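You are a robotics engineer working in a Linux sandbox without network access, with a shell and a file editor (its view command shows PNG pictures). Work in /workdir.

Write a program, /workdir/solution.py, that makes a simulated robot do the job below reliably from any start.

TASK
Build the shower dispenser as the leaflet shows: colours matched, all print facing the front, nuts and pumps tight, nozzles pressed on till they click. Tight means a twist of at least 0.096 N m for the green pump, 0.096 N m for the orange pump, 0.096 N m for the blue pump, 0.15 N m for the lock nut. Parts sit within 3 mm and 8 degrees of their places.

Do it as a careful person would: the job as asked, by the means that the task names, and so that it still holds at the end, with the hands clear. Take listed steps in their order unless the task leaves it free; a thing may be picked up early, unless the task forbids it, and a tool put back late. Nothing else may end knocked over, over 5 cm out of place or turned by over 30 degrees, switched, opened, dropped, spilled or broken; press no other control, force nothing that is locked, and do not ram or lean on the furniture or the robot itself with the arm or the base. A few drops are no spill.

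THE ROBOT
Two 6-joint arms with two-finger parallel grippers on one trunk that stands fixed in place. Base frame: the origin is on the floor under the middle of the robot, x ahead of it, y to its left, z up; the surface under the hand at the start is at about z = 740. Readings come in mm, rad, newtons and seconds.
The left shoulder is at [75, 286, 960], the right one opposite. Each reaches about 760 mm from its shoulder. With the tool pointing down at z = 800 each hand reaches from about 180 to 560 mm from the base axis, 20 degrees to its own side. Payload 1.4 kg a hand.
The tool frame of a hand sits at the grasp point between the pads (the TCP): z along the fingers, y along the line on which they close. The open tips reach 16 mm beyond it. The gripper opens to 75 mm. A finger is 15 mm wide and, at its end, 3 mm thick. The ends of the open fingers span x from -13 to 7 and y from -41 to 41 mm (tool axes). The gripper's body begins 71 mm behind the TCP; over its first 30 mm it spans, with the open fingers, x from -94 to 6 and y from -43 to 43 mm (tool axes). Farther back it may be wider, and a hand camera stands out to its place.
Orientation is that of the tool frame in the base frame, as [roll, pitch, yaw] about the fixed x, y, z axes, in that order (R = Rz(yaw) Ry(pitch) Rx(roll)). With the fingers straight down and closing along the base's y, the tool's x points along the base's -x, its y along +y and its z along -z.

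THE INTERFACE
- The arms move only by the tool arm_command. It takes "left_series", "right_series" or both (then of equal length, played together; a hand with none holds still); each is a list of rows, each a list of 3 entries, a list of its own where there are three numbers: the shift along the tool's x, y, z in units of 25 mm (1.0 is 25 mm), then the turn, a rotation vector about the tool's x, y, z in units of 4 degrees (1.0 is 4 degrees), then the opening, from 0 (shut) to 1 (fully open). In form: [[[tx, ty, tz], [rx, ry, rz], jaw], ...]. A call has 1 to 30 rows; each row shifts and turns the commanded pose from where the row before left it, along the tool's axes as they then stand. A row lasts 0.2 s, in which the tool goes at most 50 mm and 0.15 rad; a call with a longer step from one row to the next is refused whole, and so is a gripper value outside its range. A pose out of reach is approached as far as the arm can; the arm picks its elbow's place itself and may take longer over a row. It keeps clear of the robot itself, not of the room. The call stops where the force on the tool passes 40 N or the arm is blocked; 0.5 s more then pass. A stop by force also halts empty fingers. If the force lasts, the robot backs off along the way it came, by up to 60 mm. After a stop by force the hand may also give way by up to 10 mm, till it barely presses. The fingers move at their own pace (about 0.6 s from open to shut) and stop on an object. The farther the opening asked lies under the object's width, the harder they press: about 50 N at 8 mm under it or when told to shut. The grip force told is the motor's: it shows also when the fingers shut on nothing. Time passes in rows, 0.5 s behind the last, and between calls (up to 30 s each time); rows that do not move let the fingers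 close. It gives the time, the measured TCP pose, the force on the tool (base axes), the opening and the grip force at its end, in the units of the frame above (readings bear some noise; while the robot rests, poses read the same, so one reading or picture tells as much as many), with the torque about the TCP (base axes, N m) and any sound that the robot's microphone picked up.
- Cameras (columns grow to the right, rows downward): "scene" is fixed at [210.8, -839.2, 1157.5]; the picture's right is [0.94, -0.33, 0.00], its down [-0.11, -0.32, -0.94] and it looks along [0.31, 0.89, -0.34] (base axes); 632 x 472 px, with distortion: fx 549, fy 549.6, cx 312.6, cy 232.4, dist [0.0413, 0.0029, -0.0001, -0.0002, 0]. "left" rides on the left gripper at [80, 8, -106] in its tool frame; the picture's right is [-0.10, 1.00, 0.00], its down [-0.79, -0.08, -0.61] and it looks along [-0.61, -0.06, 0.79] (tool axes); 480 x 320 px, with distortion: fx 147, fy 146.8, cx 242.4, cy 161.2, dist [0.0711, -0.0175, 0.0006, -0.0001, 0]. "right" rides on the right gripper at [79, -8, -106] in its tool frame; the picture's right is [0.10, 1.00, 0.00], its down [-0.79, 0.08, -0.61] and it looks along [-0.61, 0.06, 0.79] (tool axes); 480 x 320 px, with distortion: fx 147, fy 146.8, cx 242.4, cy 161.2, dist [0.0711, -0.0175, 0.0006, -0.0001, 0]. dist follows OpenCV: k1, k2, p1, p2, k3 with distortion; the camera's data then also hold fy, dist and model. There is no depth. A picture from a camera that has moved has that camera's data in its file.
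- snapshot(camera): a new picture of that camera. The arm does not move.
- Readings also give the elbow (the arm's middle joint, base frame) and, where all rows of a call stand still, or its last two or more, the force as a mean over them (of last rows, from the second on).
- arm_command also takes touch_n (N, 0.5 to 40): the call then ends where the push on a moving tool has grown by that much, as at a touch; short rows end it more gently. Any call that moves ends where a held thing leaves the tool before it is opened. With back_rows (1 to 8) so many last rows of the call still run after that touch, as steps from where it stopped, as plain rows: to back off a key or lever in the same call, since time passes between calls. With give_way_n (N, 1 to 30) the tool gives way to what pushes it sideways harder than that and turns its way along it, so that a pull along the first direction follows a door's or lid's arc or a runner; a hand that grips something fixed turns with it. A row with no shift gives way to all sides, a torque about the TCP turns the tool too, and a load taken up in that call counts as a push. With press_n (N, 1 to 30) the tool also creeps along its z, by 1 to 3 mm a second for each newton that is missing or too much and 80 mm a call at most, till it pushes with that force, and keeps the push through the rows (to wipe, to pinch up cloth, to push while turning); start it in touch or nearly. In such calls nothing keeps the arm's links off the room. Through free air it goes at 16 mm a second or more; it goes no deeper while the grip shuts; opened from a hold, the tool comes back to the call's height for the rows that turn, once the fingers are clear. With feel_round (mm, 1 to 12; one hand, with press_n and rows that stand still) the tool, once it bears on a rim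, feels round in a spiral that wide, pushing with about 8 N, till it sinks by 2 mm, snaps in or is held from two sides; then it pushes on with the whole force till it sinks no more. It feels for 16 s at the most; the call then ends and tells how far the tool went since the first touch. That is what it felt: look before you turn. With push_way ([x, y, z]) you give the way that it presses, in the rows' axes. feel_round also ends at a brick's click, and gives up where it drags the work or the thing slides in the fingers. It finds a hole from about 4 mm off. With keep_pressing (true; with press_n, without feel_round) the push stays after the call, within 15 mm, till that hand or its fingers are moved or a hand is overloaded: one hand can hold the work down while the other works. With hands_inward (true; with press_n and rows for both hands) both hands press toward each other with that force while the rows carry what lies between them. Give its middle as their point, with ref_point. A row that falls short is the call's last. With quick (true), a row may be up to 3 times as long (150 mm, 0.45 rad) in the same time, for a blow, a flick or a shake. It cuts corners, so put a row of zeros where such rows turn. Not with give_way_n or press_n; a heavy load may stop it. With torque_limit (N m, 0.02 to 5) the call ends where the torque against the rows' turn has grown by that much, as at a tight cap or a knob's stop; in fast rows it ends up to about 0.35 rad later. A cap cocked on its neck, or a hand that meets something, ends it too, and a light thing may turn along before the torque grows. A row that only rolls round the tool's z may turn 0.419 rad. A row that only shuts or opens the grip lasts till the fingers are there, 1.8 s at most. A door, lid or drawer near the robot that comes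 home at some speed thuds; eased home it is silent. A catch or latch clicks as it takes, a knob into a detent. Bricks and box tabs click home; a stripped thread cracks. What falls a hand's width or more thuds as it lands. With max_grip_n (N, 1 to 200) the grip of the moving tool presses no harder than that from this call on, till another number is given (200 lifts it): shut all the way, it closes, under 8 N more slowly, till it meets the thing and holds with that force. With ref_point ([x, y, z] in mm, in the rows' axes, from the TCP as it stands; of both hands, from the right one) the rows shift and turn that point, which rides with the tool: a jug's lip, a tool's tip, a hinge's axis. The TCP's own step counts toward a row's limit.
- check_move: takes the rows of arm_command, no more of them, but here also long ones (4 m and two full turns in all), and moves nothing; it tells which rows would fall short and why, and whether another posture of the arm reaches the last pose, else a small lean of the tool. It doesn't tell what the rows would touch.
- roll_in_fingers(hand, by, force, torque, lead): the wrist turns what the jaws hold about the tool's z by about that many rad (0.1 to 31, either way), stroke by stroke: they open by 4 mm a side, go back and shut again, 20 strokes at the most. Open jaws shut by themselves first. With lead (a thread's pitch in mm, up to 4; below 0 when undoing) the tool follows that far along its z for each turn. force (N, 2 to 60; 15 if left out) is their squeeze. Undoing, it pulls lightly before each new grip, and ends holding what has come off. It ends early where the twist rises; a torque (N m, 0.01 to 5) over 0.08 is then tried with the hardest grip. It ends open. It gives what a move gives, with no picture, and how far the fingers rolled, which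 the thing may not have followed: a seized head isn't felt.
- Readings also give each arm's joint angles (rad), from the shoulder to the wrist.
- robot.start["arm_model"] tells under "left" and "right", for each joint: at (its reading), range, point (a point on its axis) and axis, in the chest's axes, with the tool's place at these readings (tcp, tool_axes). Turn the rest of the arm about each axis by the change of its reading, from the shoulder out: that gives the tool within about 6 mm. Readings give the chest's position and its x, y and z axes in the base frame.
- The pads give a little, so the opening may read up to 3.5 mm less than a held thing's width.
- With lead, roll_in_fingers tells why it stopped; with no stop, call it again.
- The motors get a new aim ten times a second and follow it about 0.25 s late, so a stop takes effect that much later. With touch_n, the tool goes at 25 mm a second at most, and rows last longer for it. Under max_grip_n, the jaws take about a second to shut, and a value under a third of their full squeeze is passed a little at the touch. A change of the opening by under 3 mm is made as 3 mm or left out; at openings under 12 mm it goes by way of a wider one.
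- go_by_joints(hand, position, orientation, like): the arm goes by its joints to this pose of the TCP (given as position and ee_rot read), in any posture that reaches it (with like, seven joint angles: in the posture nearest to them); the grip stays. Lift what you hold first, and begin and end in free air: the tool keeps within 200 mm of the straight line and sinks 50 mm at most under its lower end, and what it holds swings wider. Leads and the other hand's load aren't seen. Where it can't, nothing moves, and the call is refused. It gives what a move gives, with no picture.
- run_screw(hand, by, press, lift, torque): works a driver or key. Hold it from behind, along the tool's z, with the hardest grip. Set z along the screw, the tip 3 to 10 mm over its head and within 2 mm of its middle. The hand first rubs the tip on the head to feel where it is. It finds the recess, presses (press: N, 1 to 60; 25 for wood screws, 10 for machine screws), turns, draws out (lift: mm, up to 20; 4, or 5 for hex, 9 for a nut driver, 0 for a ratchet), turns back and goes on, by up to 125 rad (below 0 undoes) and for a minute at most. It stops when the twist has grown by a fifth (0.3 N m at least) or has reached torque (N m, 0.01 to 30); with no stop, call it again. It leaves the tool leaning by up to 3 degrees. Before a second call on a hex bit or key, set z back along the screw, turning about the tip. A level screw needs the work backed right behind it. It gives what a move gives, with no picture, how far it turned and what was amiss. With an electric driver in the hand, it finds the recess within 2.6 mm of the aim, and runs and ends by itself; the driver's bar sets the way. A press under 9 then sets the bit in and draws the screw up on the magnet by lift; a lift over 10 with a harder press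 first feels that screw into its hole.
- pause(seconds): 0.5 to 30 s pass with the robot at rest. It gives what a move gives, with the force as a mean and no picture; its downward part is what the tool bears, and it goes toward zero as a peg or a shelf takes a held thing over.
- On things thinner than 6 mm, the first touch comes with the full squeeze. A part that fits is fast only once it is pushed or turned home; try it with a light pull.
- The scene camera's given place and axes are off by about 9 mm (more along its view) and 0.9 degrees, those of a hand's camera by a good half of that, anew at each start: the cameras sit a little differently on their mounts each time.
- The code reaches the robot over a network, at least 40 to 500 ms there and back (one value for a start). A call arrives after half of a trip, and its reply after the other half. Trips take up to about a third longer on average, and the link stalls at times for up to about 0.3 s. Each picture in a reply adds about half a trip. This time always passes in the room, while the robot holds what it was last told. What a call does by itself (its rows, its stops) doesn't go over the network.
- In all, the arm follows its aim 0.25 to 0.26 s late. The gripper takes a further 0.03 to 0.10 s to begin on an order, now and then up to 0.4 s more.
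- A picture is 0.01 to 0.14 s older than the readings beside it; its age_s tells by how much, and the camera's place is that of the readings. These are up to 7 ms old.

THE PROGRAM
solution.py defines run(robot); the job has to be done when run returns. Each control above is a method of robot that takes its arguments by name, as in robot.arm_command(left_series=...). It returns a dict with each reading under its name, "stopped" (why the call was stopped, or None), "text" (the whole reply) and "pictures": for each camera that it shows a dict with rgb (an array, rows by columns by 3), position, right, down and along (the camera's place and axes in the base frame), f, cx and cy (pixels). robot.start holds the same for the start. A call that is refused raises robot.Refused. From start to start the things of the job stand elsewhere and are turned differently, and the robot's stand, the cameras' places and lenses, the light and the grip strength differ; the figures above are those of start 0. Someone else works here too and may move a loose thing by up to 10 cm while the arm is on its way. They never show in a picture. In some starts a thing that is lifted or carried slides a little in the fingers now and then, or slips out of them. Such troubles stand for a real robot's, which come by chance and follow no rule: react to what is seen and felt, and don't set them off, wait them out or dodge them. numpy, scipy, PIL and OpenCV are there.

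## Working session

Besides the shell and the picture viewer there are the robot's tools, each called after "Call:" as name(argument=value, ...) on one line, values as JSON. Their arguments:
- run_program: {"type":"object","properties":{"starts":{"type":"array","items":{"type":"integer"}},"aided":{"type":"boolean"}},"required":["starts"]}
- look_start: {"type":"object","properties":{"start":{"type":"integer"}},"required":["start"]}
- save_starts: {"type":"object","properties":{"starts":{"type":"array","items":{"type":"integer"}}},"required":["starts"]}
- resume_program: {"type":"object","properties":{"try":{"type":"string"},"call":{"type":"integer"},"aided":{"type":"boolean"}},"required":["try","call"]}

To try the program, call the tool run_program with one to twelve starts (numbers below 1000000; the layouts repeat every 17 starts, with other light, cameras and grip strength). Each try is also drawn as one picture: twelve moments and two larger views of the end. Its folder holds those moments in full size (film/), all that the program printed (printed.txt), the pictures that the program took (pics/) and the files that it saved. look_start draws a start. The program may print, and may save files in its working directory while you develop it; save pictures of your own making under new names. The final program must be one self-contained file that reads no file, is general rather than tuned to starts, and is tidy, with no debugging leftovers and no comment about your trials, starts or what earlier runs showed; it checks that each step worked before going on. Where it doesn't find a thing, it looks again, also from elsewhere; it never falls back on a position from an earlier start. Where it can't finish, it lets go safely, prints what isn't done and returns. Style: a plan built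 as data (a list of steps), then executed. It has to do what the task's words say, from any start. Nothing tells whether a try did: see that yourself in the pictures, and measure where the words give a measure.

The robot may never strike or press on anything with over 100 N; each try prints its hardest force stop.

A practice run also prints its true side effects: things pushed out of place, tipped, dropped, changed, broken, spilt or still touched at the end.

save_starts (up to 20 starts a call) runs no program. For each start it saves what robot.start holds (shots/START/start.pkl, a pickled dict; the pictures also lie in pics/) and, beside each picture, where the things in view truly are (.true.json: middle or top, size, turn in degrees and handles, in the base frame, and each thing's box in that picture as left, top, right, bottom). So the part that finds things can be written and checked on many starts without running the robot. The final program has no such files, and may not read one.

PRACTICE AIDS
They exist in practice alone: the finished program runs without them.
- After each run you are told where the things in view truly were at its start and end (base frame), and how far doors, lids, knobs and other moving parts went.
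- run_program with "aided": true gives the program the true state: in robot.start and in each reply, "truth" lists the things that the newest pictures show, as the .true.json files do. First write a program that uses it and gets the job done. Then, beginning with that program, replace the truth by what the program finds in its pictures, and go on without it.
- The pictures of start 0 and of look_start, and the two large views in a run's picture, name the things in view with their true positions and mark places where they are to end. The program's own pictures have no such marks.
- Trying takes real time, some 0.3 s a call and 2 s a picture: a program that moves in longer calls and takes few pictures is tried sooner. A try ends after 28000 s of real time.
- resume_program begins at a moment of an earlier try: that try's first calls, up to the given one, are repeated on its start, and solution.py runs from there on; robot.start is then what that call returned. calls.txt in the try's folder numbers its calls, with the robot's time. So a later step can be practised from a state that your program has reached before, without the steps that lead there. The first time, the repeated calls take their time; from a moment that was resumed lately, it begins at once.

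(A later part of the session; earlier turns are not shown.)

```bash
cd /workdir && ls -la . src && wc -l src/*.py && cat src/a_base.py src/b_shape.py
```

```text
.:
total 252
drwxr-xr-x 10 agent agent  4096 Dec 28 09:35 .
drwxr-xr-x 22 root  root   4096 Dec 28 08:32 ..
drwxr-xr-x  2 agent agent  4096 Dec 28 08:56 __pycache__
-rw-r--r--  1 agent agent 70200 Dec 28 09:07 armdata.pkl
-rw-r--r--  1 agent agent 48288 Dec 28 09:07 cams.pkl
-rw-r--r--  1 agent agent   481 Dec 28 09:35 dev.py
-rw-r--r--  1 agent agent  4032 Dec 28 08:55 dev0.py
-rw-r--r--  1 agent agent  7473 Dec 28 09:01 devfit.py
-rw-r--r--  1 agent agent  2777 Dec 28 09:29 devv.py
-rw-r--r--  1 agent agent  1103 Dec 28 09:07 dims.pkl
-rw-r--r--  1 agent agent  2362 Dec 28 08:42 kin0.py
-rw-r--r--  1 agent agent   341 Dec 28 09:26 lib.py
-rw-r--r--  1 agent agent   928 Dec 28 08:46 mont.py
drwxr-xr-x  3 agent agent  4096 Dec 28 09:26 old
drwxr-xr-x  2 agent agent  4096 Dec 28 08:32 pics
drwxr-xr-x 16 agent agent  4096 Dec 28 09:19 runs
drwxr-xr-x 19 agent agent  4096 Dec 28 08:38 shots
-rw-r--r--  1 agent agent  2020 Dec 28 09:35 solution.py
drwxr-xr-x  2 agent agent  4096 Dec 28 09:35 src
drwxr-xr-x  3 agent agent  4096 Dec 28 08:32 start0
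-rw-r--r--  1 agent agent   573 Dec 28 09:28 t1.py
-rw-r--r--  1 agent agent  1095 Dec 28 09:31 t2.py
-rw-r--r--  1 agent agent   563 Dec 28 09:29 t3.py
-rw-r--r--  1 agent agent   686 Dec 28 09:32 t4.py
-rw-r--r--  1 agent agent  1020 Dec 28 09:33 t5.py
-rw-r--r--  1 agent agent   695 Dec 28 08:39 tab.py
-rw-r--r--  1 agent agent 24626 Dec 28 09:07 things.pkl
drwxr-xr-x  2 agent agent  4096 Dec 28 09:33 v

src:
total 80
drwxr-xr-x  2 agent agent  4096 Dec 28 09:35 .
drwxr-xr-x 10 agent agent  4096 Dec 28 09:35 ..
-rw-r--r--  1 agent agent  3085 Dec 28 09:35 a_base.py
-rw-r--r--  1 agent agent  6766 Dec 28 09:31 b_shape.py
-rw-r--r--  1 agent agent  3361 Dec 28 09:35 c_kin.py
-rw-r--r--  1 agent agent  6211 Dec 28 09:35 d_things.py
-rw-r--r--  1 agent agent  3185 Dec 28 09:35 e_arm.py
-rw-r--r--  1 agent agent  9344 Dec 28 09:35 f_picture.py
-rw-r--r--  1 agent agent 13332 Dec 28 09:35 g_map.py
-rw-r--r--  1 agent agent  5196 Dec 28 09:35 h_space.py
-rw-r--r--  1 agent agent  5216 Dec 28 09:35 i_rig.py
  110 src/a_base.py
  134 src/b_shape.py
   68 src/c_kin.py
  134 src/d_things.py
   66 src/e_arm.py
  171 src/f_picture.py
  231 src/g_map.py
  102 src/h_space.py
  105 src/i_rig.py
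 1121 total
import functools
import itertools
from collections import namedtuple

import cv2
import numpy as np
from scipy.spatial import ConvexHull
from scipy.spatial.transform import Rotation

cv2.setNumThreads(1)

TABLE = 740.0
DEG = np.pi / 180
X, Y, Z = np.eye(3)
COLOURS = ("green", "orange", "blue")
PAINTS = ("table", "steel", "white", "black", "wood") + COLOURS


class Trouble(Exception):
    """A step did not go as planned."""


# ---------------------------------------------------------------- poses
# Poses are 4 x 4 matrices in mm; most helpers also take whole arrays of them.

def norm(vector):
    return np.linalg.norm(vector, axis=-1)


def unit(vector):
    return vector / (norm(vector)[..., None] + 1e-12)


def wrap(angle):
    return (angle + np.pi) % (2 * np.pi) - np.pi


def turn(vector):
    """The rotation matrix of a rotation vector."""
    vector = np.asarray(vector, float)
    return Rotation.from_rotvec(vector.reshape(-1, 3)).as_matrix().reshape(vector.shape[:-1] + (3, 3))


def turn_of(matrix):
    """The rotation vector of a rotation matrix or a pose."""
    flat = np.array(matrix[..., :3, :3]).reshape(-1, 3, 3)
    return Rotation.from_matrix(flat).as_rotvec().reshape(matrix.shape[:-2] + (3,))


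def about(axis, angle):
    return turn(np.asarray(angle, float)[..., None] * axis)


def frame(position=(0, 0, 0), rotation=np.eye(3)):
    pose = np.zeros(np.broadcast_shapes(np.shape(position)[:-1], rotation.shape[:-2]) + (4, 4))
    pose[..., :3, :3], pose[..., :3, 3], pose[..., 3, 3] = rotation, position, 1
    return pose


def spun(axis, degrees):
    return frame(rotation=about(axis, np.asarray(degrees) * DEG))


def inverse(pose):
    back = pose[..., :3, :3].swapaxes(-1, -2)
    return frame(-(back @ pose[..., :3, 3:])[..., 0], back)


def apply(pose, points):
    points = np.asarray(points, float)
    if points.ndim == 1:
        return pose[..., :3, :3] @ points + pose[..., :3, 3]
    return points @ pose[..., :3, :3].swapaxes(-1, -2) + pose[..., None, :3, 3]


def nudged(pose, step):
    """The pose shifted by step[:3] and turned about its own origin by step[3:], in outer axes."""
    return frame(pose[..., :3, 3] + step[..., :3], turn(step[..., 3:]) @ pose[..., :3, :3])


def shifted(pose, shift):
    return frame(pose[..., :3, 3] + shift, pose[..., :3, :3])


def step_between(start, end):
    rotation = end[..., :3, :3] @ start[..., :3, :3].swapaxes(-1, -2)
    return np.concatenate([end[..., :3, 3] - start[..., :3, 3], turn_of(rotation)], -1)


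def between(start, end, shares):
    return nudged(start, np.asarray(shares)[..., None] * step_between(start, end))


def yaw_of(pose):
    return np.arctan2(pose[..., 1, 0], pose[..., 0, 0])


def tilt_of(pose):
    return np.arccos(np.clip(pose[..., 2, 2], -1, 1))


def lever(offset):
    """Turns a small step about one point into the same step about a point at this offset."""
    matrix = np.eye(6)
    matrix[:3, 3:] = np.cross(np.eye(3), offset).T
    return matrix


def grid(*axes):
    return np.stack(np.meshgrid(*axes, indexing="ij"), -1).reshape(-1, len(axes))


# ---------------------------------------------------------------- shapes

class Solid:
    """The convex hull of some points, in one paint; only drawn ones have edges to look for."""

    def __init__(self, points, paint, drawn=True):
        hull = ConvexHull(points)
        self.paint, self.drawn = paint, drawn
        self.corners = hull.points[hull.vertices]
        self.planes = np.unique(hull.equations.round(5), axis=0)
        self.centre = (hull.min_bound + hull.max_bound) / 2
        self.radius = norm(self.corners - self.centre).max()
        self.triangles = hull.points[hull.simplices]
        normals = hull.equations[:, :3]
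        self.edges = np.array([
            [*hull.points[np.delete(hull.simplices[face], k)], normals[face], normals[other]]
            for face, others in enumerate(hull.neighbors) for k, other in enumerate(others)
            if face < other and normals[face] @ normals[other] < 0.9999])

    def skin(self, spacing):
        """Points all over the surface, about this far apart."""
        points = [self.corners]
        for a, b, c in self.triangles:
            count = int(max(norm(b - a), norm(c - a)) / spacing * 1.5) + 2
            shares = grid(*[np.linspace(0, 1, count)] * 2)
            points.append(a + shares[shares.sum(1) < 1.001] @ [b - a, c - a])
        points = np.vstack(points)
        return points[np.unique((points / spacing).round(), axis=0, return_index=True)[1]]


def outline(width, depth, rounding, count=16):
    """Corners of a rectangle with rounded corners."""
    angles = (np.arange(count) + 0.5) * 2 * np.pi / count
    round_ = np.c_[np.cos(angles), np.sin(angles)]
    return np.sign(round_) * [width / 2 - rounding, depth / 2 - rounding] + 1.01 * rounding * round_


def block(paint, x, y, z, width, depth, rounding=0.0, bevel=(0, 0), drawn=True):
    """An upright prism from z[0] to z[1]; bevel rounds its foot and its top."""
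    points = []
    for height, sign, size in zip(z, (1, -1), bevel):
        for inset, rise in ((size, 0), (0.3 * size, 0.3 * size), (0, size)):
            edge = outline(width - 2 * inset, depth - 2 * inset, max(rounding - inset, 0))
            points += [[x + a, y + b, height + sign * rise] for a, b in edge]
    return Solid(np.unique(points, axis=0), paint, drawn)


def rod(paint, x, y, z, diameter, bevel=(0, 0), drawn=True):
    return block(paint, x, y, z, diameter, diameter, diameter / 2, bevel, drawn)


def drum(paint, z, diameter):
    """A coarse rod, for marks."""
    return Solid([[x, y, height] for x, y in outline(diameter, diameter, diameter / 2, 8) for height in z], paint)


def loop(points, z):
    """A closed line on an upward face, in the form of a solid's edges."""
    points = np.c_[points, np.full(len(points), z)]
    return np.array([[a, b, Z, Z] for a, b in zip(points, np.roll(points, 1, 0))])


def rim(x, y, z, diameter):
    return loop(outline(diameter, diameter, diameter / 2) + [x, y], z)


def subdivide(start, end, counts):
    """So many points evenly along each line, with the number of the line that each lies on."""
    line = np.repeat(np.arange(len(start)), counts)
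    shares = (np.arange(len(line)) - (np.cumsum(counts) - counts)[line] + 0.5) / counts[line]
    return start[line] + (end - start)[line] * shares[:, None], line


class Shape:
    """Convex solids, with the rims of holes in them and ridges, which show as bright lines."""
    EDGE, RIM, RIDGE = range(3)

    def __init__(self, solids, rims=(), ridges=()):
        self.solids = solids
        self.corners = np.vstack([solid.corners for solid in solids])
        self.middle = (self.corners.min(0) + self.corners.max(0)) / 2
        self.radius = norm(self.corners - self.middle).max()
        self.centres = np.array([solid.centre for solid in solids])
        self.radii = np.array([solid.radius for solid in solids])
        self.paints = np.array([PAINTS.index(solid.paint) for solid in solids])
        groups = [solid.edges for solid in solids if solid.drawn], rims, ridges
        self.edges = np.vstack([np.zeros((0, 4, 3)), *itertools.chain(*groups)])
        self.styles = np.repeat(np.arange(3), [sum(map(len, group)) for group in groups])

    def cast(self, origin, rays):
        """Distance along each unit ray to this shape, and the paint that it meets."""
        depth, paint = np.full(len(rays), np.inf), np.zeros(len(rays), int)
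        to_centre = self.centres - origin
        reach = np.sqrt(np.maximum((to_centre ** 2).sum(1) - self.radii ** 2, 0))
        near = rays @ to_centre.T >= np.where(reach > 0, reach, -np.inf)
        for k in np.flatnonzero(near.any(0)):
            rows, planes = np.flatnonzero(near[:, k]), self.solids[k].planes
            slope = rays[rows] @ planes[:, :3].T
            slope[slope == 0] = 1e-12
            cross = -(planes[:, :3] @ origin + planes[:, 3]) / slope
            enter = np.where(slope < 0, cross, -np.inf).max(1)
            leave = np.where(slope > 0, cross, np.inf).min(1)
            hit = (enter < leave) & (enter > 0) & (enter < depth[rows])
            depth[rows[hit]], paint[rows[hit]] = enter[hit], self.paints[k]
        return depth, paint

    def lines(self, eye):
        """Ends and style of the lines that may show from the eye: contours, creases, rims and ridges."""
        start, end, first, second = self.edges.transpose(1, 0, 2)
        faces = [((eye - start) * normal).sum(1) > 0 for normal in (first, second)]
        sharp = ((first * second).sum(1) < 0.5) | (self.styles != self.EDGE)
        keep = (faces[0] != faces[1]) | (sharp & faces[0])
        return start[keep], end[keep], self.styles[keep]


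class Mark:
    """A box or a drum of one paint, with pairs of probes across its edges."""
    LEVELS = np.array([0.12, 0.35, 0.8])

    def __init__(self, solid, share=1.0, holes=()):
        self.paint, self.centre, self.share = solid.paint, solid.centre, share
        size = np.sort(np.ptp(solid.corners, axis=0))
        start, end, *faces = solid.edges.transpose(1, 0, 2)
        counts = np.ceil(norm(end - start) / max(size[2] / 8, size[1] / 2)).astype(int)
        self.points, line = subdivide(start, end, counts)
        self.faces, self.lengths = np.array(faces)[:, line], (norm(end - start) / counts)[line]
        outward = unit(self.faces.sum(0)) * min(size[1] / 2, 25)
        for (x, y, z, diameter), way in itertools.product(holes, (X, Y, -X, -Y)):
            self.points = np.vstack([self.points, [x, y, z] + way * diameter / 2])
            self.faces = np.concatenate([self.faces, [[Z], [-Z]]], 1)
            self.lengths, outward = np.r_[self.lengths, diameter * 0.8], np.vstack([outward, -way * 9])
        self.probes = self.points + np.multiply.outer(np.outer([-1, 1], self.LEVELS), outward)
```

```bash
cd /workdir && cat src/c_kin.py src/d_things.py src/e_arm.py
```

```text
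# ---------------------------------------------------------------- kinematics
# Joint angles here are yaw, three pitches, the wrist's bend and its roll, alike for both arms.

SHOULDER, UPPER_ARM, FOREARM, WRIST = 20.0, 264.0, np.array([245.0, 0, 60.0]), 74.0
TCP = np.array([44.0, 0, 166.3])
DOWN = np.diag([-1.0, 1, -1])
LOWEST = np.array([-2.4, -1.53, -1.15, -3.1, -1.53, -2.05])
HIGHEST = np.array([2.4, 2.05, 1.48, -0.04, 1.53, 2.05])
HOME = np.array([0.0, -0.12, 0.22, -0.35, 0, 0])
STIFFNESS = np.array([80.0, 80, 80, 10, 10, 10])     # N m for each rad
FRICTION = np.array([3, 11, 8, 4.5, 3, 5]) / 1000    # rad by which a joint trails its aim


def chain(root, q):
    """The tool's pose, and a point on each joint's axis with that axis."""
    yaw = about(Z, q[..., 0])
    upper, fore, wrist = (yaw @ about(Y, q[..., 1:k].sum(-1)) for k in (2, 3, 4))
    bend = wrist @ about(X, q[..., 4])
    tool = bend @ about(Z, q[..., 5]) @ DOWN
    links = [root + 0 * yaw[..., 0], yaw[..., 0] * SHOULDER, upper[..., 2] * UPPER_ARM,
             fore @ FOREARM, wrist[..., 2] * -WRIST, 0 * yaw[..., 0]]
    points = np.cumsum(np.stack(links, -2), -2)
    axes = np.stack([yaw[..., 2], *[yaw[..., 1]] * 3, wrist[..., 0], bend[..., 2]], -2)
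    return frame(points[..., 5, :] + tool @ TCP, tool), points, axes


def joints_for(root, pose):
    """Joint angles that give the tool this pose; out of reach, the elbow's is beyond its range."""
    x, y, z = np.moveaxis(apply(pose, -TCP) - root, -1, 0)
    yaw = np.arctan2(y, x)
    hand = about(Z, -yaw) @ pose[..., :3, :3] @ DOWN
    pitch = np.arctan2(hand[..., 0, 2], hand[..., 2, 2])
    bend = -np.arcsin(np.clip(hand[..., 1, 2], -1, 1))
    roll = np.arctan2(hand[..., 1, 0], hand[..., 1, 1])
    out, up = np.hypot(x, y) - SHOULDER + WRIST * np.sin(pitch), z + WRIST * np.cos(pitch)
    span = np.hypot(out, up)
    corner = (UPPER_ARM ** 2 + span ** 2 - FOREARM @ FOREARM) / (2 * UPPER_ARM * span)
    upper = np.arctan2(out, up) - np.arccos(np.clip(corner, -1, 1))
    fore = np.arctan2(out - UPPER_ARM * np.sin(upper), up - UPPER_ARM * np.cos(upper))
    fore = (fore - np.arctan2(FOREARM[0], FOREARM[2]) + 2) % (2 * np.pi) - 2
    return np.stack([yaw, upper, fore - upper, pitch - fore, bend, roll], -1)


def leeway(q):
    """How far each set of joint angles stays inside the joints' ranges."""
    return np.minimum(q - LOWEST, HIGHEST - q).min(-1)


def weight_torques(root, q):
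    """Roughly what the arm's own weight puts on each joint, in N m."""
    tool, points, axes = chain(root, q)
    middles = (points[..., 1:4, :] + points[..., 2:5, :]) / 2
    centres = [*np.moveaxis(middles, -2, 0), apply(tool, [-36, 0, -120])]
    torques = np.zeros(q.shape)
    for centre, newtons, joints in zip(centres, (13, 10, 4.5, 11), (2, 3, 4, 6)):
        moments = (np.cross(centre[..., None, :] - points, -Z * newtons / 1000) * axes).sum(-1)
        torques[..., :joints] += moments[..., :joints]
    return torques


def load_torques(root, q, wrench, point=None):
    """The joint torques with which the tool exerts a force (N) at a point, and a torque (N m)."""
    tool, points, axes = chain(root, q)
    point = tool[..., :3, 3] if point is None else point
    arms = (point[..., None, :] - points) / 1000
    return ((np.cross(arms, wrench[..., None, :3]) + wrench[..., None, 3:]) * axes).sum(-1)


# ---------------------------------------------------------------- the things
# Each has its origin in the middle of its foot, and its front towards its own -y.

POCKETS = dict(zip(COLOURS, (-62.0, 0.0, 62.0)))
POSTS = (-106.0, 106.0)
ROW, SLOT_ROW, FLOOR = 8.0, -33.0, 4.7


class Kind(Shape):
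    """A shape with its marks (patches of one paint that give it away) and its ways of resting."""

    def __init__(self, solids, marks, rests, round_=False, **lines):
        super().__init__(solids, **lines)
        self.marks, self.rests, self.round = marks, rests, round_


def rest(height, axis=Z, degrees=0):
    return frame((0, 0, TABLE + height)) @ spun(axis, degrees)


def stand_kind():
    solids, ridges = [block("steel", 0, 0, (0, FLOOR), 240, 88)], []
    for x in POCKETS.values():
        solids.append(block("black", x, SLOT_ROW, (FLOOR, 14.2), 57, 11))
        ridges.append(loop(np.array([[1, 1], [-1, 1], [-1, -1], [1, -1]]) * 25.25 + [x, ROW], 24.8))
        for side in (-25.25, 25.25):
            solids += [block("steel", x + side, ROW, (FLOOR, 24.8), 2.5, 53, drawn=False),
                       block("steel", x, ROW + side, (FLOOR, 24.8), 53, 2.5, drawn=False)]
    for x in POSTS:
        solids += [rod("steel", x, ROW, (FLOOR, 113.4), 13.8), rod("steel", x, ROW, (113, 130.7), 7.8, (0, 1))]
    marks = [Mark(block("grey", 0, 0, (0, 8), 240, 88)), Mark(block("black", 0, SLOT_ROW, (5, 14), 181, 11), 0.3)]
    return Kind(solids, marks, [rest(0)], ridges=ridges)


def flask_kind(colour):
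    solids = [block(colour, 0, 0, (0, 102.8), 46, 46, 5, (3, 4)), rod(colour, 0, 0, (102, 130), 22.9)]
    marks = [Mark(block(colour, 0, 0, (1, 102), 44, 44)), Mark(drum(colour, (104, 130), 23), 0.3)]
    return Kind(solids, marks, [rest(0), rest(23, X, 90)], rims=[rim(0, 0, 130, 17)])


def plate_kind(colour):
    marks = [Mark(block(colour, 0, 0, (10, 28), 50, 4))]
    return Kind([block(colour, 0, 0, (0, 28), 50, 4)], marks, [rest(4), rest(2, X, 90), rest(2, X, -90)])


def bar_kind():
    holes = [(x, 0, 6, 26) for x in POCKETS.values()]
    rims = [rim(*hole) for hole in holes] + [rim(x, 0, 6, 9) for x in POSTS]
    marks = [Mark(block("grey", 0, 0, (0, 6), 240, 40), holes=holes)]
    return Kind([block("black", 0, 0, (0, 6), 240, 40)], marks, [rest(10), rest(0)], rims=rims)


def nut_kind():
    marks = [Mark(drum("grey", (0, 15), 21))]
    return Kind([rod("steel", 0, 0, (0, 16), 21.4, (0, 2))], marks, [rest(0), rest(11, X, 90)], round_=True)


def pump_kind(colour):
    solids = [rod(colour, 0, 0, (98, 115), 31.8, (0, 1.5)), rod(colour, 0, 0, (114, 123.1), 15),
              rod("white", 0, 0, (122, 134), 7.2), rod("white", 0, 0, (0, 98), 5.2)]
    return Kind(solids, [Mark(drum(colour, (98, 116), 32))], [rest(10), rest(2.6, X, 82.2)], round_=True)


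def nozzle_kind(colour):
    solids = [rod(colour, 0, 0, (0, 17.8), 21.2, (0, 1.5)), block(colour, 0, -21, (11, 17), 6.7, 26)]
    marks = [Mark(drum(colour, (0, 18), 21.5)), Mark(block(colour, 0, -24, (11, 17), 6.7, 20), 0.7)]
    return Kind(solids, marks, [rest(0), rest(18, Y, 180), rest(10.6, Y, 90), rest(10.6, Y, -90)])


def rack_kind():
    solids = [block("wood", 0, 0, (0, 4), 180, 62, drawn=False), block("wood", 0, 0, (98.6, 107.4), 180, 39),
              *[block("wood", x, 0, (4, 99), 7.5, 39) for x in (-86, 86)]]
    return Kind(solids, [Mark(block("wood", 0, 0, (0, 107), 180, 42))], [rest(0)])


def holder_kind():
    solids = [block("wood", 0, 0, (0, 4), 240, 24, drawn=False), block("wood", 0, 0, (0, 14), 210, 12, drawn=False)]
    return Kind(solids, [Mark(block("wood", 0, 0, (0, 6), 240, 24))], [rest(0)])


def cradle_kind():
    """The two wooden supports that the bar lies on."""
    return Kind([block("wood", x, 0, (0, 13), 14, 62, drawn=False) for x in (-82, 82)], [], [rest(0)])


def leaflet_kind():
    """The slanted board on its foot; its origin is the middle of its lower edge."""
    def prism(paint, *profile):
        return Solid([[x, y, z] for x in (-213, 213) for y, z in profile], paint, drawn=False)

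    board = (0, 0), (170, 250), (173, 248), (3, -2)
    return Kind([prism("white", *board, (170, 0))], [Mark(prism("grey", *board))], [rest(0)])


def hand_shape(side, opening):
    """Fingers, body and camera in the tool's frame."""
    def finger(sign, *sections):
        return Solid([[x, sign * (opening / 2 + y), z] for z, front, back, inner, outer in sections
                      for x in (front, back) for y in (inner, outer)], "black")

    sections = [(16, 7, -4, 0, 3), (-24, 7, -48, 1, 13), (-46, 7, -94, 3, 20), (-71, 7, -94, 3, 20)]
    fingers = [finger(sign, *part) for sign in (-1, 1) for part in (sections[:2], sections[1:])]
    stalk = Solid([[x, 8 * side + y, z + rise] for x, z in ((-20, -108), (80, -118))
                   for y in (-5, 5) for rise in (-5, 5)], "black")
    return Shape([*fingers, block("black", -44, 0, (-88, -71), 100, 86), rod("black", -44, 0, (-195, -88), 62),
                  stalk, block("black", 88, 8 * side, (-132, -108), 24, 24)])


class Thing:
    """A thing of the job, placed in the room, in a hand or on another thing."""

    def __init__(self, name, kind, slot):
        self.name, self.kind, self.slot = name, kind, slot
        self.parent, self.local, self.known = None, np.eye(4), False
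        self.paleness = np.zeros((4, 2))    # for each side of a flask: pale probes seen, and all probes seen

    @property
    def pose(self):
        return self.local if self.parent is None else self.parent.pose @ self.local

    @property
    def middle(self):
        return apply(self.pose, self.kind.middle)


def make_things(first_slot):
    kinds = {"stand": stand_kind(), "bar": bar_kind(), "first nut": nut_kind(), "second nut": nut_kind(),
             "rack": rack_kind(), "holder": holder_kind(), "cradle": cradle_kind(), "leaflet": leaflet_kind()}
    for colour in COLOURS:
        kinds |= {f"{colour} flask": flask_kind(colour), f"{colour} nameplate": plate_kind(colour),
                  f"{colour} pump": pump_kind(colour), f"{colour} nozzle": nozzle_kind(colour)}
    return {name: Thing(name, kind, first_slot + 6 * k + np.arange(6)) for k, (name, kind) in enumerate(kinds.items())}


# ---------------------------------------------------------------- an arm and how it truly lies

SAG = np.array([0, 0.0008, 0.0008, 0.005, 0.003, 0])
ARM_SPREAD = np.array([[0.012, 0.012, 0.012, 0.03, 0.03, 0.05],    # joint offsets
                       [0, 0.0006, 0.0008, 0.003, 0.003, 0],       # sag for each N m
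                       [0.0012, 0.0015, 0.002, 0.003, 0.002, 0.002],   # what changes with the posture
                       [3, 3, 3, 0.008, 0.008, 0.008],             # the place of its root
                       [3.5, 3.5, 3.5, 0.008, 0.008, 0.008]])      # the camera on its mount
WOBBLE = 2


def camera_pose(data):
    axes = Rotation.from_matrix(np.c_[data["right"], data["down"], data["along"]]).as_matrix()
    return frame(data["position"], axes)


class Arm:
    """One arm: its readings, and the errors that lie between them and the truth."""

    def __init__(self, name, start, first_slot):
        self.name, self.side = name, 1 if name == "left" else -1
        model, chest = start["arm_model"][name], np.array(start["chest position"])
        self.root = chest + [*model["point"][0][:2], model["point"][1][2]]
        self.read(start)
        self.mount = inverse(chain(self.root, self.q)[0]) @ camera_pose(start["pictures"][name])
        self.errors = np.zeros(ARM_SPREAD.shape)
        self.slot = first_slot + np.arange(ARM_SPREAD.size)
        self.aim, self.droop, self.jaw = self.q, np.zeros(6), self.opening / 75
        self.last_look, self.tint = self.q, table_tint(np.asarray(start["pictures"][name]["rgb"]))

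    def read(self, reply):
        turned = Rotation.from_euler("xyz", reply[f"{self.name}_ee_rot"]).as_matrix()
        self.q = joints_for(self.root, frame(reply[f"{self.name}_position"], turned))
        self.opening = reply[f"{self.name}_opening"]
        self.wrench = np.r_[reply[f"{self.name}_wrist_force"], reply[f"{self.name}_wrist_torque"]]

    def footing(self, errors):
        return nudged(frame(self.root), errors[..., 3, :]) @ frame(-self.root)

    def bend(self, q, errors):
        return errors[..., 0, :] + (SAG + errors[..., 1, :]) * weight_torques(self.root, q) + errors[..., WOBBLE, :]

    def tool_at(self, q, errors=None):
        errors = self.errors if errors is None else errors
        return self.footing(errors) @ chain(self.root, q + self.bend(q, errors))[0]

    def camera_at(self, q, errors=None):
        errors = self.errors if errors is None else errors
        return self.tool_at(q, errors) @ nudged(self.mount, errors[..., 4, :])

    def joints_for(self, pose):
        """The readings at which the tool truly has this pose."""
        bent = joints_for(self.root, inverse(self.footing(self.errors)) @ pose)
        return bent - self.bend(bent - self.errors[0], self.errors)

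    @property
    def pose(self):
        return self.tool_at(self.q)

    def effects(self, place, q):
        """How each error shifts and turns the tool or the camera, about the room's origin."""
        trials = self.errors + 1e-5 * np.eye(self.errors.size).reshape(-1, *self.errors.shape)
        pose = place(q)
        return lever(-pose[:3, 3]) @ step_between(pose, place(q, trials)).T / 1e-5
```

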